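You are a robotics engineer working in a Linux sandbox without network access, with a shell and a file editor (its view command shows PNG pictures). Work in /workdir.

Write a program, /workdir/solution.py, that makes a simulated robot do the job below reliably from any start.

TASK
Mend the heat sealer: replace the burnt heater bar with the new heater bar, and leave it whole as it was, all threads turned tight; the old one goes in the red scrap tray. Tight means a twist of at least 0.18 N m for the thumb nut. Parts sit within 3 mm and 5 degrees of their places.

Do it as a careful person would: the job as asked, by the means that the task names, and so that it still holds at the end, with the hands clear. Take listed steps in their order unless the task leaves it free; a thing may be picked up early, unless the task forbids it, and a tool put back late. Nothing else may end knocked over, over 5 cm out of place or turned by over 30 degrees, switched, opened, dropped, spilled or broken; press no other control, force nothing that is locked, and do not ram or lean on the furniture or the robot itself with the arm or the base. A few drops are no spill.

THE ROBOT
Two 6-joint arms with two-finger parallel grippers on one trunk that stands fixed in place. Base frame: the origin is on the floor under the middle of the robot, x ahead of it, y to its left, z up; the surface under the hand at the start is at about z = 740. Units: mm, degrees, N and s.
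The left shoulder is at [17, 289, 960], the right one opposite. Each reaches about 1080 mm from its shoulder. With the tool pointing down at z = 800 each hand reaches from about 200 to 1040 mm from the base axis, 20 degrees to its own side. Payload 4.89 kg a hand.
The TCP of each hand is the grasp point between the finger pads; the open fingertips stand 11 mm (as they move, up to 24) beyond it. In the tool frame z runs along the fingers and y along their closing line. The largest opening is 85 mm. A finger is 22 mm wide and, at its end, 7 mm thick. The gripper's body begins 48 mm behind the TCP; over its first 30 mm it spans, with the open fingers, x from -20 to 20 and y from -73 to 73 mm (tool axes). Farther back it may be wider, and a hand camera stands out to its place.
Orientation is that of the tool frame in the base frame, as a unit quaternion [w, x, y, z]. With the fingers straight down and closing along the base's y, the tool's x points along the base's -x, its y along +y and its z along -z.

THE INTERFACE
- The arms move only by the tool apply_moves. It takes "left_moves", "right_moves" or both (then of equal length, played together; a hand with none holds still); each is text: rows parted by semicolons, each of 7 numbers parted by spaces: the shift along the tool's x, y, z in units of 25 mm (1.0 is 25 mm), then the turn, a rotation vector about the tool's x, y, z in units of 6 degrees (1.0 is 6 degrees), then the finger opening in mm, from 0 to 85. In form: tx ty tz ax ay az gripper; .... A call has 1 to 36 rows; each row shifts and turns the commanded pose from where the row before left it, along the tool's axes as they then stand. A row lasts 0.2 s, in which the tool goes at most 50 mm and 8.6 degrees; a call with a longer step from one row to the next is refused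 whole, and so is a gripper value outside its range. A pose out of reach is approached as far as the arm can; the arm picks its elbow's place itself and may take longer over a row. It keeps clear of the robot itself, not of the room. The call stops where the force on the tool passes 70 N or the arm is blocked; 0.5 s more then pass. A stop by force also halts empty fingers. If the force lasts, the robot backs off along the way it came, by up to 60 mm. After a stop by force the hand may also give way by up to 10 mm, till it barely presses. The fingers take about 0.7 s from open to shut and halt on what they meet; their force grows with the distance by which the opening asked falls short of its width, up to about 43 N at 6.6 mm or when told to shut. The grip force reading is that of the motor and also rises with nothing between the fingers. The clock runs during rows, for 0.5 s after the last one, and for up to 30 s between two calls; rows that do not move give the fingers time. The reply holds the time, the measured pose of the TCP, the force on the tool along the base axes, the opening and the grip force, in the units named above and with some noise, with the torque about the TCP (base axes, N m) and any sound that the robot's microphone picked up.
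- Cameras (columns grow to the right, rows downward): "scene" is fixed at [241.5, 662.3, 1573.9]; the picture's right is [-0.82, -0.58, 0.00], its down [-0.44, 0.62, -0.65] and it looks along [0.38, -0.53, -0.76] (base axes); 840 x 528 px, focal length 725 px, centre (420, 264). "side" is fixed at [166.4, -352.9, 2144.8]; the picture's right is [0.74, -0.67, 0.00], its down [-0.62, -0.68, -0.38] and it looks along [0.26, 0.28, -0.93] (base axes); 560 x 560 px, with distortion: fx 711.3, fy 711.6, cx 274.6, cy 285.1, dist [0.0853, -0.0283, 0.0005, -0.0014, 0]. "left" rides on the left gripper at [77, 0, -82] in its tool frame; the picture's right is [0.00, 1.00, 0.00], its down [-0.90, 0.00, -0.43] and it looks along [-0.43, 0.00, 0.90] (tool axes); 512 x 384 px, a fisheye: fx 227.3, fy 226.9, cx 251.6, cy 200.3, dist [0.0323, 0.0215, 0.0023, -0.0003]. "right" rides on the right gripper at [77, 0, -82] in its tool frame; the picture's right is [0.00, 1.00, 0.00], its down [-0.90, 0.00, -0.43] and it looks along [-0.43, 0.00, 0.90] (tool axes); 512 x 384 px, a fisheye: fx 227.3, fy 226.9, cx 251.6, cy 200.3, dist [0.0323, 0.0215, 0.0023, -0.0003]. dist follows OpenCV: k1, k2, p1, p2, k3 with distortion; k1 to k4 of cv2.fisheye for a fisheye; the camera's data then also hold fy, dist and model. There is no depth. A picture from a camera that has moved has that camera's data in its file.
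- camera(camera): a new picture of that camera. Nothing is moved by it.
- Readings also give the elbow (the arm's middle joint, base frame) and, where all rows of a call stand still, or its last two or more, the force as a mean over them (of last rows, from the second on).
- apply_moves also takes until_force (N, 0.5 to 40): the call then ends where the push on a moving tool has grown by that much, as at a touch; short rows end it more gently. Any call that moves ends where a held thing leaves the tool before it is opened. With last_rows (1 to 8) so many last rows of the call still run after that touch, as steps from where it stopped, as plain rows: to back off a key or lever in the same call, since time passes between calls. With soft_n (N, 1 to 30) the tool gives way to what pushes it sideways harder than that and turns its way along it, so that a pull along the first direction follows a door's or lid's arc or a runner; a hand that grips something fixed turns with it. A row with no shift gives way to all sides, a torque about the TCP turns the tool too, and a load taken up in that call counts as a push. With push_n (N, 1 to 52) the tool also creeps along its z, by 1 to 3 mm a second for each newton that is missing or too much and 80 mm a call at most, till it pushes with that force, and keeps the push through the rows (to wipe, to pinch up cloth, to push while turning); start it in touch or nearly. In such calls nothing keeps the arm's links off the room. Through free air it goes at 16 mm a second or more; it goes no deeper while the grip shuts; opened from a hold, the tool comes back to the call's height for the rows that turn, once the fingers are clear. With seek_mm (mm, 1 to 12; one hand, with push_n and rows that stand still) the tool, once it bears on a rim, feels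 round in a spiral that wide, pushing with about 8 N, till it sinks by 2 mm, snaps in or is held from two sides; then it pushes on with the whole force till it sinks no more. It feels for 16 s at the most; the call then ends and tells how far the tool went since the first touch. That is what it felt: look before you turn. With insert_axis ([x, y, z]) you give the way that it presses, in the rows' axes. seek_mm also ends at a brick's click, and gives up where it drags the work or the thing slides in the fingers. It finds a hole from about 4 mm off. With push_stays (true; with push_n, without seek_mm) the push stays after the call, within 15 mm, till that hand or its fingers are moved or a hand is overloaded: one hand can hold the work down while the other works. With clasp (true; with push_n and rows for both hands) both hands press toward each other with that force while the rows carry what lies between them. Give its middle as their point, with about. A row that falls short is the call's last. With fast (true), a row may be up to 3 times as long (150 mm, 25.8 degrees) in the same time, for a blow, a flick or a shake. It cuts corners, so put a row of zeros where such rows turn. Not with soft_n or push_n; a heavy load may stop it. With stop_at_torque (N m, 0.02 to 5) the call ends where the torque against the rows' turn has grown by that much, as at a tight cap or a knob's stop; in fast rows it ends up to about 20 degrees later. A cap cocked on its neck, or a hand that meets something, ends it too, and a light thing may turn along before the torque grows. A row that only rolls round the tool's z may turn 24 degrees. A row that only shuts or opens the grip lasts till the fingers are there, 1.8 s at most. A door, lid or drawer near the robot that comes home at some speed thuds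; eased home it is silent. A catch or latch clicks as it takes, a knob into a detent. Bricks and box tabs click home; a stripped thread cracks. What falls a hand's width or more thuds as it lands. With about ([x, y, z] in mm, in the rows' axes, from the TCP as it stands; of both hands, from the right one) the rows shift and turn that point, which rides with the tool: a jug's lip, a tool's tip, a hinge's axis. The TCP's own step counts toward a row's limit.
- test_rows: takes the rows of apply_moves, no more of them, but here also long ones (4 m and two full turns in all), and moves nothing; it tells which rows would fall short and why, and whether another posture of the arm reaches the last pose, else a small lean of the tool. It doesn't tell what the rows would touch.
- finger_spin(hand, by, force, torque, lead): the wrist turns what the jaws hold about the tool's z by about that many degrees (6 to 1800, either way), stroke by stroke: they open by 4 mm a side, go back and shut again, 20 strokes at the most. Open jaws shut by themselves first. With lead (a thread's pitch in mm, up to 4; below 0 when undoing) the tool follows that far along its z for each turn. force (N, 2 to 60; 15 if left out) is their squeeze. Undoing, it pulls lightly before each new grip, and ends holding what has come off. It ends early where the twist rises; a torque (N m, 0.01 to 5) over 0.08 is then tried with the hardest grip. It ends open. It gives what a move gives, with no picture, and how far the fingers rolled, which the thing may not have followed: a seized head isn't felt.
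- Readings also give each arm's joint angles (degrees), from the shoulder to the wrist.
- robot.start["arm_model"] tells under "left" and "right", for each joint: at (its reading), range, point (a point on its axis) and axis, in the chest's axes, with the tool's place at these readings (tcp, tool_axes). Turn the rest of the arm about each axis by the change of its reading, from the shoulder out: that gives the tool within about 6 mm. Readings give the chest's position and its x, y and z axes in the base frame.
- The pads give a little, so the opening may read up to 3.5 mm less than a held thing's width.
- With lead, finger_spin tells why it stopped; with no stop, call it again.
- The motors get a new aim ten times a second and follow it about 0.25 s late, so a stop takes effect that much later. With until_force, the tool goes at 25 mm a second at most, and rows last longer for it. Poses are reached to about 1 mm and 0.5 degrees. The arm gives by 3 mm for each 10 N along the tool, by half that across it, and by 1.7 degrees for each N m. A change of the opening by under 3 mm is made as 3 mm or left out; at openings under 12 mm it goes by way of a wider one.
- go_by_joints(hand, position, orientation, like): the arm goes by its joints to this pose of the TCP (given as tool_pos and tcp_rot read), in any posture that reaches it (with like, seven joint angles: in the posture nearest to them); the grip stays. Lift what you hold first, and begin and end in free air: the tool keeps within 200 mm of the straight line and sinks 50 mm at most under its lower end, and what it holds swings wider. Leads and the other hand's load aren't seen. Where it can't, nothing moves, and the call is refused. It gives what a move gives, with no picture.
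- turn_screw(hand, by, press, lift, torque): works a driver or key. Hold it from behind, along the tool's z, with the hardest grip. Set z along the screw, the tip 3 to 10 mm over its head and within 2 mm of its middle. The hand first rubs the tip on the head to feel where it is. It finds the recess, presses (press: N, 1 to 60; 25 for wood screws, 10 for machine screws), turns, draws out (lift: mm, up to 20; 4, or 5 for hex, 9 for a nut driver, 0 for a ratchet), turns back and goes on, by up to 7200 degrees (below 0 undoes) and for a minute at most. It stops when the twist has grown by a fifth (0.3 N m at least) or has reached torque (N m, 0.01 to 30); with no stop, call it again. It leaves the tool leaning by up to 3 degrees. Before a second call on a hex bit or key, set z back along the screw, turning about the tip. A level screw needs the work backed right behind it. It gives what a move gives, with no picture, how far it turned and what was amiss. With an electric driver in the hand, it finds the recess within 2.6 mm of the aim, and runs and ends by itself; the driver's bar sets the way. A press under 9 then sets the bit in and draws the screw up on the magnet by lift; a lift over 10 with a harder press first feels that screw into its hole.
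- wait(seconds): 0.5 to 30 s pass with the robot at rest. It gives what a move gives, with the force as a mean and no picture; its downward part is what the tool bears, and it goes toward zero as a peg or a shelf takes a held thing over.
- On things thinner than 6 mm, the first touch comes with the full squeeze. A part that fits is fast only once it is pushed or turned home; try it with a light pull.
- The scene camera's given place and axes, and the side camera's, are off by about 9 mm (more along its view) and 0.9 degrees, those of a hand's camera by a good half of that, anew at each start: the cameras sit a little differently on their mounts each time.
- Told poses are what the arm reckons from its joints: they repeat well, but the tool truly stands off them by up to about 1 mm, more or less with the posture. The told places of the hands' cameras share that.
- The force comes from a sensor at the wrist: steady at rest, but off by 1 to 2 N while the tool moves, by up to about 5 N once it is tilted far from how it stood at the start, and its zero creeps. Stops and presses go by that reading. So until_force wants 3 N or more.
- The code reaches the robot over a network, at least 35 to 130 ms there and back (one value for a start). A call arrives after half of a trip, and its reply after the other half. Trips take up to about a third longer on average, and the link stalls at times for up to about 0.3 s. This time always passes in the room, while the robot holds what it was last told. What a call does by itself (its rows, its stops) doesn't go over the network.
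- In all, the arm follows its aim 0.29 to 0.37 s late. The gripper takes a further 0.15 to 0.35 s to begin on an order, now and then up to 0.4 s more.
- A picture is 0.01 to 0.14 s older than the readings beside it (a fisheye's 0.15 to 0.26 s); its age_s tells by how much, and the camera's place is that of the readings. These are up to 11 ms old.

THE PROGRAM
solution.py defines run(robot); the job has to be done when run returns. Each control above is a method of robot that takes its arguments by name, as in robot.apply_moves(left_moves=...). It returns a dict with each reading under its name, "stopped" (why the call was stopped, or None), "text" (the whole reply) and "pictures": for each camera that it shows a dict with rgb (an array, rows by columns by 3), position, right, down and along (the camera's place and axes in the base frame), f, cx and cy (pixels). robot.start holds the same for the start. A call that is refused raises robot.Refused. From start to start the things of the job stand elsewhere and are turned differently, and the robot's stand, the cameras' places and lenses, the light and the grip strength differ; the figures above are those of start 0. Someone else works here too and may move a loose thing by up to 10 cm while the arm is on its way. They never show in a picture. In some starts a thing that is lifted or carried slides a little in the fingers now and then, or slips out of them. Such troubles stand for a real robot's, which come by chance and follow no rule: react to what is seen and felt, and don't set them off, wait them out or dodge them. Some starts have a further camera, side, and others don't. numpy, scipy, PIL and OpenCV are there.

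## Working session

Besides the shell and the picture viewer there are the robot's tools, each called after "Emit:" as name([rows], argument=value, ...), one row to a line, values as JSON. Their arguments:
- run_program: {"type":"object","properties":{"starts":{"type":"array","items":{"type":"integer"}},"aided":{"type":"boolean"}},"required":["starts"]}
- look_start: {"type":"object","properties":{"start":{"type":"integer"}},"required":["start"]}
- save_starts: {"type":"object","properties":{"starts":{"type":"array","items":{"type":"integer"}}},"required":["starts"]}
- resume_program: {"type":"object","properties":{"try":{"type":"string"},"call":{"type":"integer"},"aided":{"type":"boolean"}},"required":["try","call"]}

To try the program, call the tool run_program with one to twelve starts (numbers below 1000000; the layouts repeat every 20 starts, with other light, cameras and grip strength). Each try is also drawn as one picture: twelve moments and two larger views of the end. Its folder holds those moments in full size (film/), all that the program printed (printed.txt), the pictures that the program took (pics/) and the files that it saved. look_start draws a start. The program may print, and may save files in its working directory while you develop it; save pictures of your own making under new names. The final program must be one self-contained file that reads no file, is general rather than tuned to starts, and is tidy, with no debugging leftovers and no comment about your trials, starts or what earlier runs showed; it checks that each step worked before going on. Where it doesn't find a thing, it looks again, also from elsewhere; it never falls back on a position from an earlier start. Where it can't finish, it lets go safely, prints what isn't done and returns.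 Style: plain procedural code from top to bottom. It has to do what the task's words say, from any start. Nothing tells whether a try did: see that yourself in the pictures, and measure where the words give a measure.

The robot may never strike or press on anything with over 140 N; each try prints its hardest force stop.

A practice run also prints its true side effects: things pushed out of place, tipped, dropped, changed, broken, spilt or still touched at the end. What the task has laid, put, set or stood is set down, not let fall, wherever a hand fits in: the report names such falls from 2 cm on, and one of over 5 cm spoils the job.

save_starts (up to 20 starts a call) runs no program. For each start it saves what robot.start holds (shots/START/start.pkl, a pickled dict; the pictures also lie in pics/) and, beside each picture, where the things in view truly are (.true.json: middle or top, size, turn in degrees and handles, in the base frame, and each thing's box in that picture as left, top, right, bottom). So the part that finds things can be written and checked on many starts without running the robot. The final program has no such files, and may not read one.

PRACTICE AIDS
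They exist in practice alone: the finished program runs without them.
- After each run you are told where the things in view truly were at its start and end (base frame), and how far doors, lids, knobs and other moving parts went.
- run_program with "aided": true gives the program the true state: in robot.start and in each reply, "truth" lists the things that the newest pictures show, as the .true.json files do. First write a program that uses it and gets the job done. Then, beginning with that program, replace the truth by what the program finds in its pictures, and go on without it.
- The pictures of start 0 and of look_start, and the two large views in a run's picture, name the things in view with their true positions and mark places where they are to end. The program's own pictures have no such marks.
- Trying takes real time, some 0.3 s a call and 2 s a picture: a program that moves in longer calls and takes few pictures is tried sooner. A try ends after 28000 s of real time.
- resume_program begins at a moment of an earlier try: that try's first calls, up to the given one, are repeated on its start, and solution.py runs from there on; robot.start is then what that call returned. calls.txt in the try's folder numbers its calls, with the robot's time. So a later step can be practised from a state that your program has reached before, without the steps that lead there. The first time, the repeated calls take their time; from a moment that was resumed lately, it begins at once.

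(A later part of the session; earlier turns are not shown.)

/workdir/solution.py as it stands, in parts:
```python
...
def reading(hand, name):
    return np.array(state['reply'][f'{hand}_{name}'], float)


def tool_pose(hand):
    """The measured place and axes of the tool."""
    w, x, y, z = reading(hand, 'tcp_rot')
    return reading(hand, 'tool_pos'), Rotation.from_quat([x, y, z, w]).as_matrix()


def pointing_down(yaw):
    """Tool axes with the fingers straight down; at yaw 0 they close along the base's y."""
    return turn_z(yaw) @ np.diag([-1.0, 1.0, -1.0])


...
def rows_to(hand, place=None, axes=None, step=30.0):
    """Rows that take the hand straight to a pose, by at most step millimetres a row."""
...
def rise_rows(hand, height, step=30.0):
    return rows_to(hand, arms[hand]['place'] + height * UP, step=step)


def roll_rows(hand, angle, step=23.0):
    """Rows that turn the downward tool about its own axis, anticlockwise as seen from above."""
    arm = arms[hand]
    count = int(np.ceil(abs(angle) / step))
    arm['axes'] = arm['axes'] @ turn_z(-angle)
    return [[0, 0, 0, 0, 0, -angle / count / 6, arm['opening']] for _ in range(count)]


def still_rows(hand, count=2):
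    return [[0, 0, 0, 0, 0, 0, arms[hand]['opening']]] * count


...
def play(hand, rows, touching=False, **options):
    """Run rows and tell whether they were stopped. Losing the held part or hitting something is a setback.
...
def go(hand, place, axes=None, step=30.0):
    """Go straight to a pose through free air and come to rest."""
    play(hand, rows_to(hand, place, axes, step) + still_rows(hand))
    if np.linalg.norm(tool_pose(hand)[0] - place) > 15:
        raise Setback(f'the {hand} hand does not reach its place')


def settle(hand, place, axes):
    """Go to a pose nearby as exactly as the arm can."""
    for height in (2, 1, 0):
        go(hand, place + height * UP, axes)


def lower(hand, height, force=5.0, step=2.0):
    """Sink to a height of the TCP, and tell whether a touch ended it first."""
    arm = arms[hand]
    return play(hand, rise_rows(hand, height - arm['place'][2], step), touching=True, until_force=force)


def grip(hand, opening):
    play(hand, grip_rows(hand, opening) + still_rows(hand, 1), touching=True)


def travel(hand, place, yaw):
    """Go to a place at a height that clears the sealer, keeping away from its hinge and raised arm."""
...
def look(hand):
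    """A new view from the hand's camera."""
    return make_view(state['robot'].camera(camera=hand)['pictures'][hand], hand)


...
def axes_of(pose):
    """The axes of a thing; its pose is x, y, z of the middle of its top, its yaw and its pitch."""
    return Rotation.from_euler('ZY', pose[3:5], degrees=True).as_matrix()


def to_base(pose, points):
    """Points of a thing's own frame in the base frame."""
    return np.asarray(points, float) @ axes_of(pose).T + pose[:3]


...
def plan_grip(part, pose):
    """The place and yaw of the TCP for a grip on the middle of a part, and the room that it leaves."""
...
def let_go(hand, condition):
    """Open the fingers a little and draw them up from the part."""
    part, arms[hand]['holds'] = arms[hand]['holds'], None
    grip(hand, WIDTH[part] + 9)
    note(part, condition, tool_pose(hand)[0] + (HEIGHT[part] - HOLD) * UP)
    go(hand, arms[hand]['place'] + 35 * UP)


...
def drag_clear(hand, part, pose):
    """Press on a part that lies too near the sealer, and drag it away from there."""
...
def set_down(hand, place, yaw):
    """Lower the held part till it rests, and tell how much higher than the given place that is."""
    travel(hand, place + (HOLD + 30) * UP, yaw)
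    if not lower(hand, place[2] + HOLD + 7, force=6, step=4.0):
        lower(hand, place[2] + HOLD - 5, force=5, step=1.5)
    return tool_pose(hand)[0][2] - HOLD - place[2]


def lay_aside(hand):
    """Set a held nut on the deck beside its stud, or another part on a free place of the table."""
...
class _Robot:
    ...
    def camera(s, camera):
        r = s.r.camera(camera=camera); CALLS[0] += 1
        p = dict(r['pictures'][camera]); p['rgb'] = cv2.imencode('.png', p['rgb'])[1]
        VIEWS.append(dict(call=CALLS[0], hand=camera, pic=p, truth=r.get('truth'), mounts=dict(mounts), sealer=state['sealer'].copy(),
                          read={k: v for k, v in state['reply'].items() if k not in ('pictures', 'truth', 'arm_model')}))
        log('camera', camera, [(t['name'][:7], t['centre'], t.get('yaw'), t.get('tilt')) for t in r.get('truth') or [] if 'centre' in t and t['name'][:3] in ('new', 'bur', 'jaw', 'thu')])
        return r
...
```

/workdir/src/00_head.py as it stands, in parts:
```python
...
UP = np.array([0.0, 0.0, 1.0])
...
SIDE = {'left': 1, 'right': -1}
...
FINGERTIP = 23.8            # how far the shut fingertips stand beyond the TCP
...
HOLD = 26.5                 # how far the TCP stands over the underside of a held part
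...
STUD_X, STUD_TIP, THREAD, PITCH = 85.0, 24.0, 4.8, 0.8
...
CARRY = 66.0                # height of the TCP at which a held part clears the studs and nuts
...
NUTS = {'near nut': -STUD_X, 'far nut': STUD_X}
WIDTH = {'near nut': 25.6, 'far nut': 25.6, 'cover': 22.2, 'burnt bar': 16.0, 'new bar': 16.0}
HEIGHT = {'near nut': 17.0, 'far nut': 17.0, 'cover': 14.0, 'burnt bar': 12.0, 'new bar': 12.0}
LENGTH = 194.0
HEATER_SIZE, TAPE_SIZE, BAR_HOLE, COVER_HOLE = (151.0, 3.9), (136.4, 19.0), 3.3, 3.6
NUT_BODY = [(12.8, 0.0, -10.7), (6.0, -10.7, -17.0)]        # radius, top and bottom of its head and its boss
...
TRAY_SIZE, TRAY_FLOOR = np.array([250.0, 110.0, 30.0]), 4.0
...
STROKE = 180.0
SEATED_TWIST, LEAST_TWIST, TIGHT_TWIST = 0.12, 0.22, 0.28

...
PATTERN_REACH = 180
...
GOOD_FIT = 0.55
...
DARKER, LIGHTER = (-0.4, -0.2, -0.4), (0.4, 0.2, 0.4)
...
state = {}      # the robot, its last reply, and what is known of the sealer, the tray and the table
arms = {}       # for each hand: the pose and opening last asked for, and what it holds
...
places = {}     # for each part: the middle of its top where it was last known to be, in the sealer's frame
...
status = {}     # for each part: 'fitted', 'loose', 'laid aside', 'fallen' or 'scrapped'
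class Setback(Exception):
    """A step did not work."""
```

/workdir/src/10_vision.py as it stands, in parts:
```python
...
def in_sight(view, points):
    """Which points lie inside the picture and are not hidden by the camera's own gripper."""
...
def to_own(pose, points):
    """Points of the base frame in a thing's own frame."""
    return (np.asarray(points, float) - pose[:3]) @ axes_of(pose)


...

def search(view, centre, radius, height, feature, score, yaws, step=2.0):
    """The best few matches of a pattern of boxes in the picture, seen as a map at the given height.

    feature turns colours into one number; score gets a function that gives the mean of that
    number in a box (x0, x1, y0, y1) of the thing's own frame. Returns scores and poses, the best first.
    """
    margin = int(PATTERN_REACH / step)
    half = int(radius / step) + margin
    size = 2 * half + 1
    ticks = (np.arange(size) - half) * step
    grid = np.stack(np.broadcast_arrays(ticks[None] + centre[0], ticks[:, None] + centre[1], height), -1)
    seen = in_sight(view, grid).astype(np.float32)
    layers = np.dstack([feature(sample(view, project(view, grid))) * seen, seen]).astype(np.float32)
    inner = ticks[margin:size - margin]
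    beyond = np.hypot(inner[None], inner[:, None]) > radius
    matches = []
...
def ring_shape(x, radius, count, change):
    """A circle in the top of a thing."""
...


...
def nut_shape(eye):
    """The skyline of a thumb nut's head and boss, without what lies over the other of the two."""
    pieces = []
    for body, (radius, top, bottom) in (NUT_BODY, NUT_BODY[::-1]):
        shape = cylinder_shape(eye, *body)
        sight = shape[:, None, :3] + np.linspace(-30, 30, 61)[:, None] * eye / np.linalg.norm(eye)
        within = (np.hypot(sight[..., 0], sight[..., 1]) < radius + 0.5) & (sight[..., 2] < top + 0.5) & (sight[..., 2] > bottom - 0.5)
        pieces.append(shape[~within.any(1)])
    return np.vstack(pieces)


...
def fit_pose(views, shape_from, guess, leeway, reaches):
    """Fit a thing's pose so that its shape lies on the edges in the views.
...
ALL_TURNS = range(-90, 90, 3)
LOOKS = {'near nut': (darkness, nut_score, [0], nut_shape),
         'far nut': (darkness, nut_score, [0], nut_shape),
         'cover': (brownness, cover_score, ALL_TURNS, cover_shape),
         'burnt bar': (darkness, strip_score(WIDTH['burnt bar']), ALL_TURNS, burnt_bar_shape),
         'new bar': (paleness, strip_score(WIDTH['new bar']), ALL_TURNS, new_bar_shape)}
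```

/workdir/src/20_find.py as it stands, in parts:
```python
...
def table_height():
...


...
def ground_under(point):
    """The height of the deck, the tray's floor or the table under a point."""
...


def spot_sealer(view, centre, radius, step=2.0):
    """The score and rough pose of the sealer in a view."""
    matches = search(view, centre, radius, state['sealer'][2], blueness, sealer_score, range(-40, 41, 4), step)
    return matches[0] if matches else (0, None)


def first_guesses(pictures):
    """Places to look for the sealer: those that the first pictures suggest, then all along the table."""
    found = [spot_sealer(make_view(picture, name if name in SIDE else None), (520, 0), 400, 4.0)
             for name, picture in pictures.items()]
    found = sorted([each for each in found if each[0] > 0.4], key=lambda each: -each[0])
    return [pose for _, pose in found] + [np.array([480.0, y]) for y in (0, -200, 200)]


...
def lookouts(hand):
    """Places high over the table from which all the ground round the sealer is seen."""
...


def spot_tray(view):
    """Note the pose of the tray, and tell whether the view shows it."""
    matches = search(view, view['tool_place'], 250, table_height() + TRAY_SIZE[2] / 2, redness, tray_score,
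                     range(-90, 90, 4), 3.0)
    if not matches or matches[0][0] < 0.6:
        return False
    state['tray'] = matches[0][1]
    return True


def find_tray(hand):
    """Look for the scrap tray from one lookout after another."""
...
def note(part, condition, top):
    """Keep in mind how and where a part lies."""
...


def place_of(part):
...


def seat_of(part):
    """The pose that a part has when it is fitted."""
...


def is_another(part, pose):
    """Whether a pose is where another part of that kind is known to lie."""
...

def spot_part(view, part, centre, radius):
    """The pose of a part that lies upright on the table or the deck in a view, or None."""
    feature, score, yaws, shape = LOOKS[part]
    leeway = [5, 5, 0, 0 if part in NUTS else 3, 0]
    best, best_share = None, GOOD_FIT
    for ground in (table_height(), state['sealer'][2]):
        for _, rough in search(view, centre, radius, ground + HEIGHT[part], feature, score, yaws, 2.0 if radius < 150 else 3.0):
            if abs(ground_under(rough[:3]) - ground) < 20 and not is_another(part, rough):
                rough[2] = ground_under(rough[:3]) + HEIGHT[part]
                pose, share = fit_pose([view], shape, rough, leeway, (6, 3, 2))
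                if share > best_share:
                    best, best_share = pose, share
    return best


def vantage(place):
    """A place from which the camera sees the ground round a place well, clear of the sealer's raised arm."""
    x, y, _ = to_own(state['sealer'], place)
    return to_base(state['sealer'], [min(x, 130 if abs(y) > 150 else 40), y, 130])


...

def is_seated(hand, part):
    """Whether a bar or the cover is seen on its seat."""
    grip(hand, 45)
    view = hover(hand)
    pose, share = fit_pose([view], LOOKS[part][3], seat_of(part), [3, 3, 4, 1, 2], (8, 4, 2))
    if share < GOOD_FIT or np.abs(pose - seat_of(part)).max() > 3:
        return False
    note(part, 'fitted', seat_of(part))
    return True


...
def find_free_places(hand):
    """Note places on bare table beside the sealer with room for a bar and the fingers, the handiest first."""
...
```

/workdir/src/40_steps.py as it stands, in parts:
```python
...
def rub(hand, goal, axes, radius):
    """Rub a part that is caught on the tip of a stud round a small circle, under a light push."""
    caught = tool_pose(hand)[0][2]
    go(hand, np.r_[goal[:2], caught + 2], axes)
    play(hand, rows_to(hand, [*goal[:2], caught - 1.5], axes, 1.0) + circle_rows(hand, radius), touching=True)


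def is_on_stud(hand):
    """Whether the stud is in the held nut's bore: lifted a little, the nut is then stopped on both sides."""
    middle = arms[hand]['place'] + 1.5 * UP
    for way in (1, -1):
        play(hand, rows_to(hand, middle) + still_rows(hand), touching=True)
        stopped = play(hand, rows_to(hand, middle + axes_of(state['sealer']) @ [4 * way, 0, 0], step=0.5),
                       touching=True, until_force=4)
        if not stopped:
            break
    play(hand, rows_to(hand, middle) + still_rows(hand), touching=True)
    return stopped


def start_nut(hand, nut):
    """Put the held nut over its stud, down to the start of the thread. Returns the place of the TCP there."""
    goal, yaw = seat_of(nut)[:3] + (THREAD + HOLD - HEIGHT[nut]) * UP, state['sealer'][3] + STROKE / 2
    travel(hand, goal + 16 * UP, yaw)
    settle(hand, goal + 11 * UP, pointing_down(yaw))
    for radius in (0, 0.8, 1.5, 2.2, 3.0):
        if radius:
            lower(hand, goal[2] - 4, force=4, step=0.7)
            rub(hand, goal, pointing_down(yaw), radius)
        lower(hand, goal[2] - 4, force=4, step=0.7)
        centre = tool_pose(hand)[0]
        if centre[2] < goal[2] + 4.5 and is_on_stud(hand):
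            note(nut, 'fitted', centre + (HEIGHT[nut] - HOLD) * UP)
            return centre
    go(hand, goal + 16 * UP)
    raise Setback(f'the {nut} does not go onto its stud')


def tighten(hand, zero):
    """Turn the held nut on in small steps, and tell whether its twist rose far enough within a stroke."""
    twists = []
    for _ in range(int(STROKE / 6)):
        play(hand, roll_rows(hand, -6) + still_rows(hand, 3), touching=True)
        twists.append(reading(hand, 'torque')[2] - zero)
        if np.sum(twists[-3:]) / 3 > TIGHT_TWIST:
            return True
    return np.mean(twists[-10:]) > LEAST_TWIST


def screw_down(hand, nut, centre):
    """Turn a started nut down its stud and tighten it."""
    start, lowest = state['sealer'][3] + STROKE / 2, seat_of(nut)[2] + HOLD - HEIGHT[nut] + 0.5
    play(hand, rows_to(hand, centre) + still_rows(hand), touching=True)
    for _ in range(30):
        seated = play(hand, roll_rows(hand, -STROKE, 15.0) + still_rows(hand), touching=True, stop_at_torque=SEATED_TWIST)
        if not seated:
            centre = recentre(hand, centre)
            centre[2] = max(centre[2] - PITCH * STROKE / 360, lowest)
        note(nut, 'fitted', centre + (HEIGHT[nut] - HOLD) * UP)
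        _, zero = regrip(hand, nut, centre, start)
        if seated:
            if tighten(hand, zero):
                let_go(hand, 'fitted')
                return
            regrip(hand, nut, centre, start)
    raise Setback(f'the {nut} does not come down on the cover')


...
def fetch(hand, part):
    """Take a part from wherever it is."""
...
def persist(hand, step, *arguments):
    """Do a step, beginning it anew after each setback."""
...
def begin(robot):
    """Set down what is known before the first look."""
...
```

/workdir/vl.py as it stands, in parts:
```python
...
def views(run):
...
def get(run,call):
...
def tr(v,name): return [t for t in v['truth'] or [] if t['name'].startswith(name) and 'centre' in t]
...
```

View /workdir/tmp/a.png

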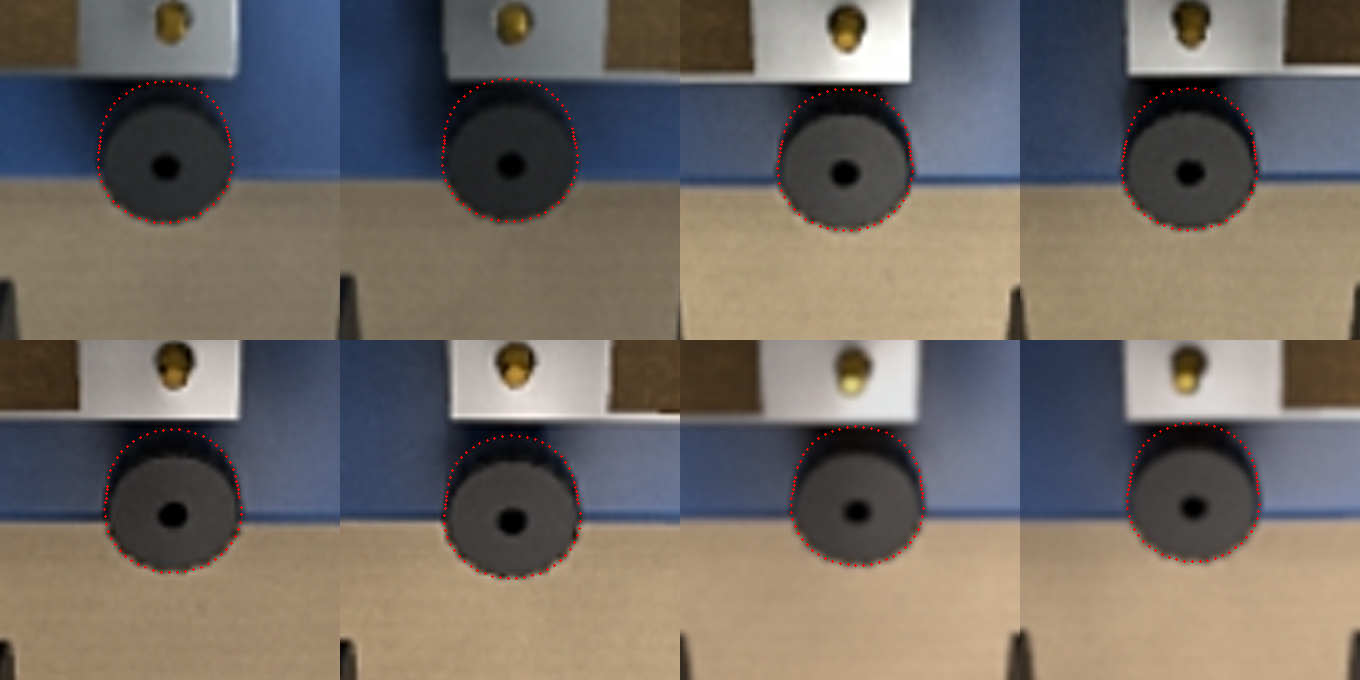

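```bash
cd /workdir; python3 - <<'E'
s=open('src/10_vision.py').read()
s=s.replace('''    """The skyline of a thumb nut's head and boss, without what lies over the other of the two."""
    pieces = []
''','''    """The skyline of a thumb nut's head and boss, and from nearby its bore, where an end faces the eye."""
    pieces = []
    if np.linalg.norm(eye) < 250 and abs(eye[2]) > 0.7 * np.linalg.norm(eye):
        pieces.append(ring_shape(0, NUT_BORE, 16, 2 * np.array(LIGHTER)))
        pieces[0][:, 2] = 0 if eye[2] > 0 else NUT_BODY[1][2]
''')
open('src/10_vision.py','w').write(s)
s=open('src/00_head.py').read()
s=s.replace("HEATER_SIZE, TAPE_SIZE, BAR_HOLE, COVER_HOLE = (151.0, 3.9), (136.4, 19.0), 3.3, 3.6","HEATER_SIZE, TAPE_SIZE = (151.0, 3.9), (136.4, 19.0)\nBAR_HOLE, COVER_HOLE, NUT_BORE = 3.3, 3.6, 2.8               # radii")
open('src/00_head.py','w').write(s)
s=open('src/20_find.py').read()
a=s.index("def spot_part("); b=s.index("def vantage")
s=s[:a]+'''def candidates(view, part, centre, radius, feature, score, yaws):
    """Rough poses at which a part may lie on the table, in the tray or on the deck."""
    found = []
    for ground in (table_height(), state['sealer'][2]):
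        for _, rough in search(view, centre, radius, ground + 0.6 * HEIGHT[part], feature, score, yaws):
            if abs(ground_under(rough[:3]) - ground) < 20 and not is_another(part, rough):
                found.append(np.r_[rough[:2], ground_under(rough[:3]) + HEIGHT[part], rough[3:]])
    return found


def spot_part(view, part, centre, radius):
    """The pose of a part that lies upright in a view, or None. The centre of the search may be a pose to try."""
    feature, score, yaws, shape = LOOKS[part]
    guesses = candidates(view, part, centre, radius, feature, score, yaws) + ([centre] if len(centre) == 5 else [])
    fits = [fit_pose([view], shape, guess, [5, 5, 0, 0 if part in NUTS else 3, 0], (7, 4, 2)) for guess in guesses]
    pose, share = max(fits, key=lambda fit: fit[1], default=(None, 0))
    return pose if share > GOOD_FIT else None


'''+s[b:]
s=s.replace("search(view, centre, radius, state['sealer'][2], blueness, sealer_score, range(-40, 41, 4), step)","search(view, centre, radius, state['sealer'][2], blueness, sealer_score, range(-40, 41, 4))")
s=s.replace("def spot_sealer(view, centre, radius, step=2.0):","def spot_sealer(view, centre, radius):").replace("(520, 0), 400, 4.0)","(520, 0), 400)")
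s=s.replace("""    matches = search(view, view['tool_place'], 250, table_height() + TRAY_SIZE[2] / 2, redness, tray_score,
                     range(-90, 90, 4), 3.0)""","""    matches = search(view, view['tool_place'], 250, table_height() + TRAY_SIZE[2] / 2, redness, tray_score, ALL_TURNS)""")
open('src/20_find.py','w').write(s)
s=open('src/10_vision.py').read()
s=s.replace("def search(view, centre, radius, height, feature, score, yaws, step=2.0):","def search(view, centre, radius, height, feature, score, yaws):")
s=s.replace("    margin = int(PATTERN_REACH / step)\n","    step = 2.0 if radius <= 150 else 3.0 if radius < 300 else 4.0\n    margin = int(PATTERN_REACH / step)\n")
open('src/10_vision.py','w').write(s)
E
./build.sh; cat > t18.py <<'E'
from vl import *
import glob,sys
R=[]
for r in sorted(glob.glob('runs/016_*')+glob.glob('runs/014_start[2579]')):
    run=r[5:]; seen=set()
    for c,d in views(run).items():
        if d['mounts'].get(d['hand']) is None or not d['truth']: continue
        V=get(run,c); F.places.clear(); F.state.pop('tray',None); own=F.to_own(F.state['sealer'],V['tool_place'])
        key=tuple((own/10).round())
        if key in seen or V['opening']<30: continue
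        seen.add(key)
        for t in tr(V,'thumb'):
            ce=np.array(t['centre']); top=ce+[0,0,8.5]
            ring=top+20*np.array([[1,0,0],[-1,0,0],[0,1,0],[0,-1,0]])
            if t['tilt']>3 or ce[2]>810 or not F.in_sight(V,ring).all() or np.linalg.norm(ce[:2]-V['tool_place'][:2])>200: continue
            G=F.candidates(V,'near nut',ce,120,F.darkness,F.nut_score,[0])
            fits=[F.fit_pose([V],F.nut_shape,g,[5,5,0,0,0],(7,4,2)) for g in G]
            others=[np.array(o['centre'][:2]) for o in tr(V,'thumb')]
            good=[f for f in fits if np.linalg.norm(f[0][:2]-ce[:2])<4]; bad=[f for f in fits if min(np.linalg.norm(f[0][:2]-o) for o in others)>15]
            g=max([f[1] for f in good],default=0); b=max([f[1] for f in bad],default=0); dist=np.linalg.norm(V['place']-top)
            R.append([dist,ce[2]>790,g,b])
            if g<.65 or b>.5: print(run,c,'own',own.round(),'nut',F.to_own(F.state['sealer'],ce).round(),'d %.0f good %.2f bad %.2f'%(dist,g,b))
R=np.array(R)
for deck in (0,1):
  for m in (R[:,0]<200,R[:,0]>=200):
    m=m&(R[:,1]==deck)
    if m.any(): print(deck,m.sum(),np.percentile(R[m,2],[0,10,50]),np.percentile(R[m,3],[50,90,100]))
E
python3 t18.py
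```

```text
1229 final.py
014_start2 202 own [-10.  -0. 233.] nut [ -16. -140.  -48.] d 388 good 1.00 bad 0.52
014_start2 211 own [  71. -161.   36.] nut [ -85. -128.  -48.] d 200 good 0.73 bad 0.52
016_start4 194 own [ 18. 200. 220.] nut [-83.  30.   8.] d 331 good 0.64 bad 0.00
016_start9 199 own [ 20. 199. 220.] nut [-86.  30.   8.] d 332 good 0.61 bad 0.16
016_start9 277 own [-85.  29.  92.] nut [-86.  30.   8.] d 176 good 0.64 bad 0.24
0 15 [0.85 0.87 0.95] [0.21 0.39 0.43]
0 21 [0.7  0.81 0.96] [0.24 0.4  0.52]
1 9 [0.64 0.67 0.75] [0.2  0.31 0.31]
1 25 [0.61 0.68 0.8 ] [0.32 0.41 0.47]
```

```bash
cd /workdir; for s in 0 3 4 9; do echo == $s; grep -E ">> (rub|tighten|start_nut|drag)|is_on_stud|feel_nut|is_seated" runs/016_start$s/log.txt | cut -c1-70 | sed 's/^\[[0-9]* //' | tr '\n' ';' | sed 's/  */ /g' | cut -c1-1100; echo; done; awk '/>> tighten/{p=1;printf "\nT:"} /tighten  ->/{p=0} p&&/ T \[/{match($0,/ T \[[^]]*\]/);s=substr($0,RSTART,RLENGTH);n=split(s,a,",");printf "%s",a[3]}' runs/016_start*/log.txt; echo; awk '/>> start_nut/{c++} c==1' runs/016_start3/log.txt | grep -v "^ " | cut -c1-190 | head -24
```

```text
== 0
t36] feel_nut (right, near nut) -> -0.60;t551] is_seated (right, new bar) -> True;t578] is_seated (right, cover) -> False;t608] is_seated (right, cover) -> False;t656] is_seated (right, cover) -> True;t673] >> start_nut (right, near nut);t692] is_on_stud (right) -> True;t827] >> tighten (right, 0.00);t863] feel_nut (right, near nut) -> 0.10;t881] >> start_nut (right, far nut);t896] is_on_stud (right) -> False;t899] >> rub (right, [ 615.05 -100.18 840.7 ], [[ 0. -1. 0.];t915] is_on_stud (right) -> True;t1048] >> tighten (right, 0.00);t1110] >> tighten (right, -0.01);t1131] feel_nut (right, far nut) -> 0.20;

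== 3
t35] feel_nut (right, near nut) -> 0.00;t465] is_seated (left, burnt bar) -> True;t545] is_seated (right, new bar) -> False;t582] >> rub (right, [ 430.16 -100.43 822.23], [[-1. 0. -0.];t598] is_seated (right, new bar) -> True;t623] is_seated (right, cover) -> False;t652] is_seated (right, cover) -> False;t679] is_seated (right, cover) -> False;t725] is_seated (right, cover) -> True;t741] >> start_nut (right, near nut);t752] >> rub (right, [ 345.19 -100.31 841.3 ], [[-0. -1. 0.];t766] is_on_stud (right) -> True;t894] >> tighten (right, 0.05);t952] >> tighten (right, 0.03);t972] feel_nut (right, near nut) -> -0.20;t1006] >> start_nut (right, far nut);t1027] is_on_stud (right) -> True;t1157] >> tighten (right, 0.02);t1187] feel_nut (right, far nut) -> -0.20;

== 4
t34] feel_nut (right, near nut) -> 0.30;t506] is_seated (right, new bar) -> True;t549] is_seated (right, cover) -> True;t566] >> start_nut (right, near nut);t583] is_on_stud (right) -> True;t715] >> tighten (right, 0.02);t744] feel_nut (right, near nut) -> 0.00;

== 9
t33] feel_nut (right, near nut) -> 0.00;t515] is_seated (right, new bar) -> True;t558] is_seated (right, cover) -> True;t574] >> start_nut (right, near nut);t592] is_on_stud (right) -> True;t721] >> tighten (right, 0.00);t752] feel_nut (right, near nut) -> 0.00;t769] >> start_nut (right, far nut);t787] is_on_stud (right) -> True;t915] >> tighten (right, 0.02);t946] feel_nut (right, far nut) -> 0.10;


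T: 0.09] 0.1] 0.14] 0.18] 0.3] 0.04] 0.02] 0.13] 0.24] 0.29] 0.21] 0.36]
T: 0.03] 0.07] 0.06] 0.13] 0.09] 0.26] 0.31] 0.17] 0.19] 0.27] 0.28] 0.14] 0.17] 0.08] 0.34] 0.24] 0.25] 0.13] 0.03] 0.24] 0.28] 0.24] 0.24] 0.02] 0.18] 0.44] 0.17] 0.14] 0.08] 0.09]
T: 0.41] 0.27] 0.2]
T: 0.09] 0.22] 0.14] 0.08] 0.24] 0.18] 0.18] 0.32] 0.28] 0.24] 0.32] 0.12] 0.17] 0.07] 0.21] 0.32] 0.26] 0.17] 0.05] 0.24] 0.3] 0.32] 0.25] 0.14] 0.19] 0.39] 0.25] 0.27] 0.16] 0.12]
T: 0.39] 0.35] 0.27]
T: 0.12] 0.1] 0.11] 0.19] 0.1] 0.23] 0.2] 0.41] 0.31]
T: 0.08] 0.11] 0.12] 0.17] 0.21] 0.1] 0.31] 0.21] 0.31] 0.4]
T: 0.1] 0.12] 0.13] 0.14] 0.16] 0.25] 0.11] 0.21] 0.35] 0.39]
T: 0.06] 0.12] 0.16] 0.12] 0.03] 0.13] 0.05] 0.28] 0.37] 0.38]
[376 t741] >> start_nut (right, near nut)
[377 t743] r n8  [345.1, -100.0, 857.0] e [-0.1  0.3 -0.3] yaw89.8 F [0.7, 0.5, 0.7] T [-0.1, 0.11, 0.03] w 25.9  
[378 t744] r n3  [345.2, -100.0, 854.0] e [ 0.   0.3 -0.3] yaw89.8 F [0.3, 0.6, 0.8] T [-0.09, 0.04, 0.02] w 25.9  
[379 t746] r n3  [345.2, -100.0, 854.0] e [0.  0.3 0.7] yaw89.8 F [0.5, 0.5, 1.0] T [-0.07, 0.07, 0.02] w 25.9  
[380 t747] r n3  [345.2, -101.0, 852.1] e [ 0.  -0.7 -0.2] yaw89.8 F [0.3, 0.0, 1.0] T [0.0, 0.08, 0.03] w 25.9  
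[381 t750] r n22 {'until_force': 4} [344.9, -100.5, 846.8] e [-0.3  0.   9.5] yaw89.8 F [0.2, 0.0, 0.6] T [-0.03, 0.05, 0.02] w 25.9 stopped in row 11 (right hand): the force on the tool cha
[382 t752] r n14 {'until_force': 4} [345.1, -100.8, 841.4] e [ 0.2 -0.3  4.1] yaw89.8 F [-0.3, -1.8, 0.2] T [-0.14, 0.09, -0.01] w 25.9 stopped in row 9 (right hand): the force on the tool c
[382 t752] >> rub (right, [ 345.19 -100.31  841.3 ], [[-0. -1.  0.]
[383 t753] r n3  [345.1, -100.5, 843.4] e [-0.1 -0.2  0. ] yaw90.3 F [-2.2, -2.2, 0.2] T [-0.11, 0.14, 0.0] w 25.9  
[384 t757] r n16  [345.5, -100.5, 841.5] e [ 0.3 -0.2  1.6] yaw89.8 F [-3.1, -3.6, 4.5] T [-0.28, 0.24, 0.02] w 25.9  
[384 t757]    rub  -> None
[385 t759] r n4 {'until_force': 4} [345.4, -100.5, 841.5] e [ 0.2 -0.2  4.2] yaw89.8 F [0.2, 0.3, 0.7] T [-0.17, 0.12, 0.02] w 25.9 stopped in row 4 (right hand): the force on the tool chang
[386 t760] r n3  [345.0, -100.7, 842.5] e [-0.4 -0.2 -0.5] yaw89.8 F [0.2, -2.8, 0.7] T [-0.18, 0.17, 0.04] w 25.9  
[387 t761] r n8 {'until_force': 4} [345.3, -100.9, 842.5] e [-4.1 -0.4 -0.5] yaw89.8 F [0.1, 0.1, 1.2] T [-0.12, 0.13, 0.04] w 25.9 stopped in row 4 (right hand): the force on the tool chang
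[388 t762] r n3  [344.9, -100.4, 843.2] e [-0.5  0.1  0.2] yaw89.8 F [-0.3, -2.3, 0.2] T [-0.12, 0.04, 0.02] w 25.9  
[389 t764] r n8 {'until_force': 4} [344.6, -100.3, 843.4] e [3.2 0.2 0.4] yaw89.7 F [1.4, -2.8, 0.5] T [-0.16, 0.08, 0.05] w 25.9 stopped in row 7 (right hand): the force on the tool changed
[390 t766] r n3  [344.9, -100.4, 843.2] e [-0.5  0.1  0.2] yaw89.7 F [-1.4, -3.5, 1.2] T [-0.14, 0.13, 0.03] w 25.9  
[390 t766]    is_on_stud (right) -> True
[390 t766]    note (near nut, fitted, [ 345.4 -100.5  832. ]) -> None
[390 t766]    start_nut  -> [ 345.4 -100.5  841.5]
[390 t766] >> screw_down (right, near nut, [ 345.4 -100.5  841.5])
[391 t767] r n3  [344.8, -100.5, 842.0] e [-0.6  0.   0.5] yaw89.7 F [0.1, -2.9, 0.9] T [-0.19, 0.05, 0.04] w 25.9  
[392 t770] r n14 {'stop_at_torque': 0.12} [344.9, -101.6, 841.2] e [-0.5 -1.1 -0.3] yaw-90.2 F [-1.3, -5.5, -0.8] T [-0.31, 0.29, 0.04] w 25.9  
[392 t770]    note (near nut, fitted, [ 345.28 -100.75  831.6 ]) -> None
```

```bash
cd /workdir; awk '/>> start_nut/{c++} c==2' runs/016_start0/log.txt | grep -v "^ " | cut -c1-170 | head -22; for s in 0 3; do grep -B1 -A0 "left the tool\|held thing" runs/016_start$s/log.txt | cut -c1-250; done; echo; grep -n "note (cover, fallen\|note (new bar, fallen\|note (burnt bar, fallen" runs/016_start[03]/log.txt | cut -c1-140; awk '/>> fit_strip \(right, cover/{c++} c==1' runs/016_start3/log.txt | grep -v "fit_pose" | cut -c1-200 | tail -12
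```

```text
[410 t881] >> start_nut (right, far nut)
[411 t884] r n8  [615.1, -99.9, 856.3] e [ 0.1  0.3 -0.4] yaw90.1 F [0.2, -0.2, 0.2] T [0.0, 0.03, 0.0] w 25.9  
[412 t885] r n3  [614.7, -100.1, 853.9] e [-0.3  0.1  0.2] yaw90.2 F [0.6, -0.3, -0.1] T [0.01, 0.1, 0.01] w 25.9  
[413 t886] r n3  [614.9, -100.0, 852.9] e [-0.1  0.2  0.2] yaw90.2 F [0.2, 0.3, 0.3] T [-0.08, 0.04, 0.02] w 25.9  
[414 t888] r n3  [615.3, -100.3, 851.2] e [ 0.3 -0.1 -0.5] yaw90.2 F [-0.1, 0.2, -0.2] T [-0.07, -0.02, 0.0] w 25.9  
[415 t891] r n22 {'until_force': 4} [614.9, -100.2, 845.0] e [-0.2  0.   8.3] yaw90.2 F [-1.1, 0.3, 0.1] T [-0.03, -0.06, 0.01] w 25.9 stopped in row 12 (right hand): the
[416 t892] r n3  [615.1, -100.2, 846.8] e [0.2 0.  0.3] yaw90.2 F [-0.3, -0.3, -0.2] T [0.02, -0.04, 0.01] w 25.9  
[417 t895] r n9 {'until_force': 4} [618.5, -100.2, 846.3] e [-0.4 -0.  -0.2] yaw90.2 F [-0.5, 0.5, -0.6] T [-0.09, -0.06, -0.01] w 25.9  
[418 t896] r n3  [615.1, -100.4, 846.6] e [ 0.2 -0.2  0.1] yaw90.2 F [-0.2, 0.2, -0.7] T [-0.06, -0.03, 0.0] w 25.9  
[418 t896]    is_on_stud (right) -> False
[419 t899] r n14 {'until_force': 4} [614.5, -100.2, 840.4] e [-0.4  0.   3.7] yaw90.2 F [-1.2, 0.4, 1.0] T [-0.12, 0.07, 0.01] w 25.9 stopped in row 11 (right hand): the 
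[419 t899] >> rub (right, [ 615.05 -100.18  840.7 ], [[ 0. -1.  0.]
[420 t900] r n3  [614.6, -100.2, 841.8] e [-0.4 -0.  -0.6] yaw89.6 F [-4.1, 0.6, 0.0] T [-0.07, 0.11, 0.0] w 25.9  
[421 t904] r n15  [614.8, -100.1, 840.4] e [-0.2  0.1  1.5] yaw90.1 F [-6.2, 0.3, 2.2] T [-0.01, 0.04, 0.01] w 25.9  
[421 t904]    rub  -> None
[422 t906] r n4 {'until_force': 4} [614.7, -100.0, 840.4] e [-0.3  0.2  3.7] yaw90.1 F [-1.7, 0.2, -0.4] T [-0.03, -0.09, 0.02] w 25.9 stopped in row 4 (right hand): the 
[423 t907] r n3  [614.9, -100.0, 840.7] e [ 0.2  0.  -1.2] yaw90.2 F [-3.9, 0.8, -1.2] T [-0.04, 0.0, 0.01] w 25.9  
[424 t909] r n9 {'until_force': 4} [614.8, -100.1, 841.0] e [-3.9 -0.1 -0.9] yaw90.1 F [-1.2, 0.1, -0.7] T [-0.04, -0.07, 0.02] w 25.9 stopped in row 7 (right hand): the 
[425 t911] r n3  [614.6, -99.9, 842.7] e [-0.1  0.1  0.8] yaw90.2 F [-0.1, 0.3, -1.0] T [-0.08, -0.01, 0.01] w 25.9  
[426 t913] r n9 {'until_force': 4} [613.1, -100.1, 842.7] e [ 2.4 -0.1  0.8] yaw90.2 F [1.1, 0.7, -0.3] T [-0.05, -0.02, 0.02] w 25.9 stopped in row 9 (right hand): the f
[427 t915] r n3  [614.6, -100.1, 841.8] e [-0.1 -0.1 -0.1] yaw90.2 F [-1.6, 1.2, 0.1] T [-0.08, -0.04, 0.0] w 25.9  
[427 t915]    is_on_stud (right) -> True
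[263 t570] >> seat_strip (right, cover)
[264 t572] r n21  [581.1, -322.0, 862.0] e [  59.8 -221.1    0.6] yaw-0.1 F [0.3, 0.3, -0.3] T [-0.06, 0.04, 0.0] w 0.0 stopped in row 6 (right hand): the held thing left the tool; the comma 
--
[280 t600] >> seat_strip (right, cover)
[281 t603] r n22  [538.9, -186.2, 861.4] e [ 17.8 -85.2  -0. ] yaw1.8 F [-0.5, 0.4, -0.2] T [-0.05, -0.08, 0.01] w 0.0 stopped in row 14 (right hand): the held thing left the tool; the comm ['heard: thud']
[214 t448] l n2  [430.3, -99.7, 822.2] e [-0.  -0.1 -0.3] yaw-0.1 F [0.3, -0.2, 1.0] T [0.05, 0.0, 0.01] w 16.0  
[215 t451] l n10 {'until_force': 12} [430.7, -99.7, 852.5] e [ 0.4 -0.1  0. ] yaw-0.1 F [0.5, -0.4, 0.3] T [0.08, 0.06, -0.02] w 0.0 stopped in row 10 (left hand): the held thing left the tool; the comma 
--
[262 t538] >> seat_strip (right, new bar)
[263 t540] r n20  [391.1, -224.2, 862.1] e [ -31.7 -123.7    0.1] yaw61.4 F [0.4, 0.0, 0.2] T [-0.02, 0.05, 0.02] w 0.0 stopped in row 8 (right hand): the held thing left the tool; the comma ['heard: thud']
--
[320 t646] >> seat_strip (right, cover)
[321 t647] r n19  [475.5, -298.9, 861.9] e [  53.  -198.4   -0.1] yaw-0.0 F [0.5, 0.6, 0.1] T [-0.1, 0.09, 0.01] w 0.0 stopped in row 5 (right hand): the held thing left the tool; the comma 
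--
[337 t673] >> seat_strip (right, cover)
[338 t674] r n19  [479.4, -306.6, 861.7] e [  56.9 -206.3   -0.3] yaw1.8 F [0.9, 0.5, 0.0] T [-0.06, 0.17, 0.02] w 0.0 stopped in row 5 (right hand): the held thing left the tool; the comma 

runs/016_start0/log.txt:414:[264 t572]    note (cover, fallen, [ 581.1 -322.   753.4]) -> None
runs/016_start0/log.txt:457:[281 t603]    note (cover, fallen, [ 538.9 -186.2  753.4]) -> None
runs/016_start3/log.txt:291:[215 t451]    note (burnt bar, fallen, [430.7 -99.7 808. ]) -> None
runs/016_start3/log.txt:395:[263 t540]    note (new bar, fallen, [ 391.1 -224.2  752. ]) -> None
runs/016_start3/log.txt:529:[321 t647]    note (cover, fallen, [ 475.5 -298.9  754. ]) -> None
runs/016_start3/log.txt:572:[338 t674]    note (cover, fallen, [ 479.4 -306.6  754. ]) -> None
[296 t604]    plan_grip (cover, [ 522.43 -252.64  753.3    -0.03    0.  ]) -> ([ 522.43 -252.64  765.8 ], -0.03, 3)
[297 t605] r n2  [449.1, -300.9, 1015.8] e [0. 0. 0.] yaw0.1 F [0.0, 0.6, 0.6] T [-0.07, 0.02, 0.02] w 44.8  
[298 t609] r n15  [521.9, -251.6, 830.6] e [-0.5  1.  -0.2] yaw-0.0 F [0.7, 1.0, 0.6] T [-0.14, 0.1, 0.03] w 44.8  
[299 t609] camera right [('new hea', [430.0, -100.0, 802.0], 90.0, 0), ('jaw cov', [522.0, -252.0, 747.0], -90.0, 0), ('thumb n', [345.0, -71.0, 804.0], 89.0, 0), ('thumb n', [515.0, -71.0, 804.0], 90
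[299 t609]    spot_part (view, cover, [ 522.43 -252.64  753.3    -0.03    0.  ], 120) -> [ 522.64 -252.08  754.     -0.24    0.  ]
[299 t609]    note (cover, loose, [ 522.64 -252.08  754.     -0.24    0.  ]) -> None
[299 t609]    plan_grip (cover, [ 522.64 -252.08  754.     -0.24    0.  ]) -> ([ 522.64 -252.08  766.5 ], -0.24, 3)
[300 t611] r n5  [522.4, -252.6, 794.7] e [-0.2 -0.5  0.2] yaw0.1 F [0.2, 0.4, 0.8] T [-0.05, 0.04, 0.03] w 32.0  
[301 t613] r n3  [522.7, -252.7, 790.5] e [ 0.1 -0.6  0. ] yaw-0.0 F [0.9, 0.3, 1.0] T [-0.05, 0.13, 0.0] w 32.0  
[302 t615] r n8 {'until_force': 6} [522.6, -252.5, 766.9] e [-0.1 -0.2  0.4] yaw-0.0 F [0.4, 0.2, 1.0] T [-0.05, 0.09, 0.04] w 32.0  
[303 t616] r n2  [522.5, -252.5, 766.9] e [-0.2 -0.2  0.4] yaw-0.0 F [0.2, 0.5, 1.2] T [-0.1, 0.06, 0.03] w 0.0  
[304 t618] r n2  [522.5, -252.5, 766.9] e [-0.2 -0.2  0.4] yaw-0.0 F [0.3, 0.4, 1.2] T [-0.08, 0.07, 0.04] w 32.0  
```

```bash
cd /workdir; grep "camera" runs/016_start3/log.txt | awk -F'[][ ]' '$2>=295 && $2<=345' | sed -E "s/.*^//; s/\('new hea'[^)]*\), //; s/, \('thumb.*//" | cut -c1-120; cat moved.py | head -30
```

```text
[296 t604] camera right [('jaw cov', [522.0, -252.0, 747.0], -90.0, 0)
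[299 t609] camera right [('jaw cov', [522.0, -252.0, 747.0], -90.0, 0)
[307 t623] camera right [('jaw cov', [481.0, -299.0, 747.0], -90.0, 0)
[310 t629] camera right [('jaw cov', [481.0, -299.0, 747.0], -90.0, 0)
[313 t633] camera right [('jaw cov', [481.0, -299.0, 747.0], -90.0, 0)
[316 t638] camera right [('jaw cov', [481.0, -299.0, 747.0], -90.0, 0)
[324 t652] camera right [('jaw cov', [481.0, -306.0, 747.0], -88.0, 0)
[327 t657] camera right [('jaw cov', [481.0, -306.0, 747.0], -88.0, 0)
[330 t661] camera right [('jaw cov', [481.0, -306.0, 747.0], -88.0, 0)
[333 t665] camera right [('jaw cov', [481.0, -306.0, 747.0], -88.0, 0)
[341 t679] camera right [('jaw cov', [481.0, -306.0, 747.0], -88.0, 0)
[344 t684] camera right [('jaw cov', [481.0, -306.0, 747.0], -88.0, 0)
from vl import *
import sys,glob
for d in sorted(sum([glob.glob(f'runs/{a}_start*') for a in sys.argv[1:]],[])):
    run=d[5:]; last={}; out=[]
    for c,v in views(run).items():
        for t in v['truth'] or []:
            k=t['name']
            if 'centre' not in t or k[:3] in('thu','jaw','bur','hea'): continue
            p=np.array(t['centre'])
            if k in last and np.abs(p-last[k][1]).max()>2.5 and abs(p[2]-last[k][1][2])<3 and not (k[:3]=='new' and p[2]>760): out.append(f"{k[:10]} {last[k][0]}->{c} {last[k][1][:2]}->{p[:2]}")
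            last[k]=(c,p)
    print(run,'; '.join(out))
```

```bash
cd /workdir; python3 - <<'E'
s=open('src/40_steps.py').read()
a=s.index("def is_on_stud"); b=s.index("def screw_down")
s=s[:a]+'''def is_on_stud(hand):
    """Whether the stud is in the held nut's bore: lifted a little, the nut is then stopped on both sides."""
    start, sideways = arms[hand]['place'], axes_of(state['sealer']) @ [4, 0, 0]
    for way in (1, -1):
        play(hand, rows_to(hand, start + 1.5 * UP) + still_rows(hand), touching=True)
        stopped = play(hand, rows_to(hand, start + 1.5 * UP + way * sideways, step=0.5), touching=True, until_force=4)
        if not stopped:
            break
    play(hand, rows_to(hand, start + 1.5 * UP) + still_rows(hand), touching=True)
    return stopped


def start_nut(hand, nut):
    """Put the held nut over its stud, down to the start of the thread. Returns the place of the TCP there."""
    goal, yaw = seat_of(nut)[:3] + (THREAD + HOLD - HEIGHT[nut]) * UP, state['sealer'][3] + STROKE / 2
    travel(hand, goal + 16 * UP, yaw)
    settle(hand, goal + 11 * UP, pointing_down(yaw))
    for radius in (0, 0, 0.8, 1.5, 2.2, 3.0):
        if radius:
            rub(hand, goal, pointing_down(yaw), radius)
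        lower(hand, goal[2] - 4, force=4, step=0.7)
        centre = tool_pose(hand)[0]
        if centre[2] < goal[2] + 4 and is_on_stud(hand):
            note(nut, 'fitted', centre + (HEIGHT[nut] - HOLD) * UP)
            return centre
    go(hand, goal + 16 * UP)
    raise Setback(f'the {nut} does not go onto its stud')


def tighten(hand, zero):
    """Turn the held nut on in small steps, and tell whether it bore a tight twist twice within a stroke.

    The twist falls back whenever the pads slip, so its highest readings count.
    """
    twists = [0]
    for _ in range(int(STROKE / 6)):
        play(hand, roll_rows(hand, -6) + still_rows(hand, 3), touching=True)
        twists = sorted(twists + [reading(hand, 'torque')[2] - zero])
        if twists[-2] > TIGHT_TWIST:
            break
    return twists[-2] > LEAST_TWIST


'''+s[b:]
s=s.replace('''    caught = tool_pose(hand)[0][2]
    go(hand, np.r_[goal[:2], caught + 2], axes)''','''    lower(hand, goal[2] - 4, force=4, step=0.7)
    caught = tool_pose(hand)[0][2]
    go(hand, np.r_[goal[:2], caught + 2], axes)''')
s=s.replace("for radius in (0, 0, 0.8, 1.5, 2.2, 3.0):","for radius in (0, 0.8, 1.5, 2.2, 3.0):")
open('src/40_steps.py','w').write(s)
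s=open('src/00_head.py').read()
s=s.replace("0.12, 0.22, 0.28","0.12, 0.23, 0.29")
open('src/00_head.py','w').write(s)
s=open('src/20_find.py').read()
a=s.index("def vantage"); b=s.index("def is_seated")
s=s[:a]+'''def vantages(part):
    """Places from which the ground round a part's last place is seen from several sides."""
    x, y, _ = places[part]
    return [to_base(state['sealer'], [min(x + ahead, 90), y + aside, 160])
            for ahead, aside in [(40, 0), (40, -100), (40, 100), (-50, 0)]]


def find_part(hand, part):
    """The pose of a loose part: look round its last place, then from one lookout after another."""
    grip(hand, 85)
    for place in (vantages(part) if part in places else []) + lookouts(hand):
        travel(hand, place, state['sealer'][3])
        pose = spot_part(look(hand), part, place, 250)
        if pose is not None:
            note(part, 'loose', pose)
            return pose
    raise Setback(f'the {part} was not found')


'''+s[b:]
open('src/20_find.py','w').write(s)
E
cat > exp_drop2.py <<'E'

KEY = {'cover': 'jaw', 'burnt bar': 'burnt', 'new bar': 'new hea', 'near nut': 'thumb', 'far nut': 'thumb'}
CASES = []
def survey(hand, part):
    grip(hand, 85); found = None; calls = []
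    for i, place in enumerate(vantages(part) + lookouts(hand)[:3]):
        if i >= 4 and found: break
        travel(hand, place, state['sealer'][3])
        r = state['robot'].camera(camera=hand); calls.append(CALLS[0])
        T = [t for t in r['truth'] if t['name'].startswith(KEY[part]) and 'centre' in t and not (part in NUTS and is_another(part, np.array(t['centre'])))]
        if T: found = min(T, key=lambda t: np.linalg.norm(np.array(t['centre']) - place_of(part)))
    if found and part in NUTS and found['centre'][2] > 700:
        grip(hand, 60)
        for yaw in (-90, 0, 90):
            travel(hand, np.array(found['centre']) + 100 * UP, yaw); state['robot'].camera(camera=hand); calls.append(CALLS[0])
    CASES.append(dict(part=part, calls=calls, truth=found, places={k: v.copy() for k, v in places.items()}, status=dict(status), tray=state.get('tray')))
    pickle.dump(CASES, open('cases.pkl', 'wb'))
    return found
def drops(hand, part, rng, count):
    for n in range(count):
        side = SIDE[hand]; x0 = rng.uniform(-40, 40); y0 = 170
        a, b = [x0, side * y0, CARRY], [-8, 0, CARRY]
        if side > 0: a, b = b, [10, 200, CARRY]
        yaw0 = rng.choice([0, 0, 60, -60]) if part == 'new bar' else 0
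        travel(hand, to_base(state['sealer'], a), yaw0)
        rows = rows_to(hand, to_base(state['sealer'], b), pointing_down(0), step=24) + still_rows(hand, 4)
        k = int(rng.integers(3, 9)) if side < 0 else int(rng.integers(0, 4))
        if part in NUTS: k = int(rng.integers(1, 4))
        arms[hand]['holds'] = None
        rows = rows[:k] + [r[:6] + [WIDTH[part] + 10] for r in rows[k:k + 3]]
        arms[hand]['opening'] = WIDTH[part] + 10
        play(hand, rows + still_rows(hand, 8), touching=True)
        p = arms[hand]['place'] = tool_pose(hand)[0]; arms[hand]['axes'] = tool_pose(hand)[1]
        note(part, 'fallen', np.r_[p[:2], ground_under(p) + HEIGHT[part]])
        t = survey(hand, part)
        if t is None or t['centre'][2] < 700:
            print(part, 'LOST'); return
        c = np.array(t['centre']); own = to_own(state['sealer'], c)
        msg = '%s k%d (%.0f %.0f %.0f) t%d y%d h%d' % (part[:5], k, *own, t['tilt'], t['yaw'] % 180 - 90, t['foot_top_z'][1] - t['foot_top_z'][0])
        if n == count - 1 and part in NUTS: print(msg); note(part, 'loose', c); return
        for attempt in range(3):
            pose = np.r_[c[:2], max(c[2] + 6, ground_under(c) + HEIGHT[part]), t['yaw'] + 90, 0]
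            place, yaw, room = plan_grip(part, pose)
            if room < 1 and own[2] < -35:
                pose[2] = t['foot_top_z'][1]
                try: drag_clear(hand, part, pose); msg += ' drag'
                except Setback as s: msg += ' nodrag'
            else:
                grip(hand, 42); travel(hand, place + 40 * UP, yaw)
                floor = state['sealer'][2] + 13 + FINGERTIP if abs(own[1]) < 25 and own[2] > 8 and 'fitted' in (status['burnt bar'], status['new bar']) else 0
                hit = lower(hand, max(c[2] + 15, floor, ground_under(c) + HOLD), force=6, step=3.0)
                if hit: go(hand, arms[hand]['place'] + 2 * UP)
                grip(hand, 0); w = reading(hand, 'grip_width'); msg += ' hit%d w%.0f' % (hit, w)
                if w > 8:
                    stuck = play(hand, rise_rows(hand, 40, 3.0), until_force=10)
                    if not stuck and reading(hand, 'grip_width') > 8:
                        arms[hand]['holds'] = part; msg += '>%.0f' % reading(hand, 'grip_width'); break
                    msg += ' stuck' if stuck else ' lost'
                grip(hand, 42); go(hand, arms[hand]['place'] + 30 * UP)
            t = survey(hand, part)
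            if t is None: break
            c = np.array(t['centre']); own = to_own(state['sealer'], c); msg += ' (%.0f %.0f %.0f) t%d' % (*own, t['tilt'])
        print(msg)
        if not arms[hand]['holds']:
            note(part, 'loose', c); return
    if part == 'burnt bar':
        set_down(hand, np.r_[state['tray'][:2], 744], 0); let_go(hand, 'scrapped')
    else: lay_aside(hand)
def _run(robot):
    begin(robot); h = 'right'; rng = np.random.default_rng(int(abs(robot.start['right_tool_pos'][0] * 10)))
    persist(h, bring_in, first_guesses(robot.start['pictures']))
    persist(h, find_part, 'new bar')
    for part in NUTS: persist(h, take_off, part)
    def stage(hand, part, count):
        try:
            if part not in NUTS: find_free_places(hand)
            fetch(hand, part); drops(hand, part, rng, count)
        except Setback as s: print('!', s); arms[hand]['holds'] = None; grip(hand, 45); go(hand, arms[hand]['place'] + 40 * UP)
    stage(h, 'cover', 4)
    persist('left', bring_in, [state['sealer']]); find_tray('left')
    stage('left', 'burnt bar', 2)
    persist(h, bring_in, [state['sealer']])
    stage(h, 'new bar', 3)
    for nut in NUTS: stage(h, nut, 2)
E
./build.sh; cat exp_drop2.py >> solution.py
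```

```text
1231 final.py
```

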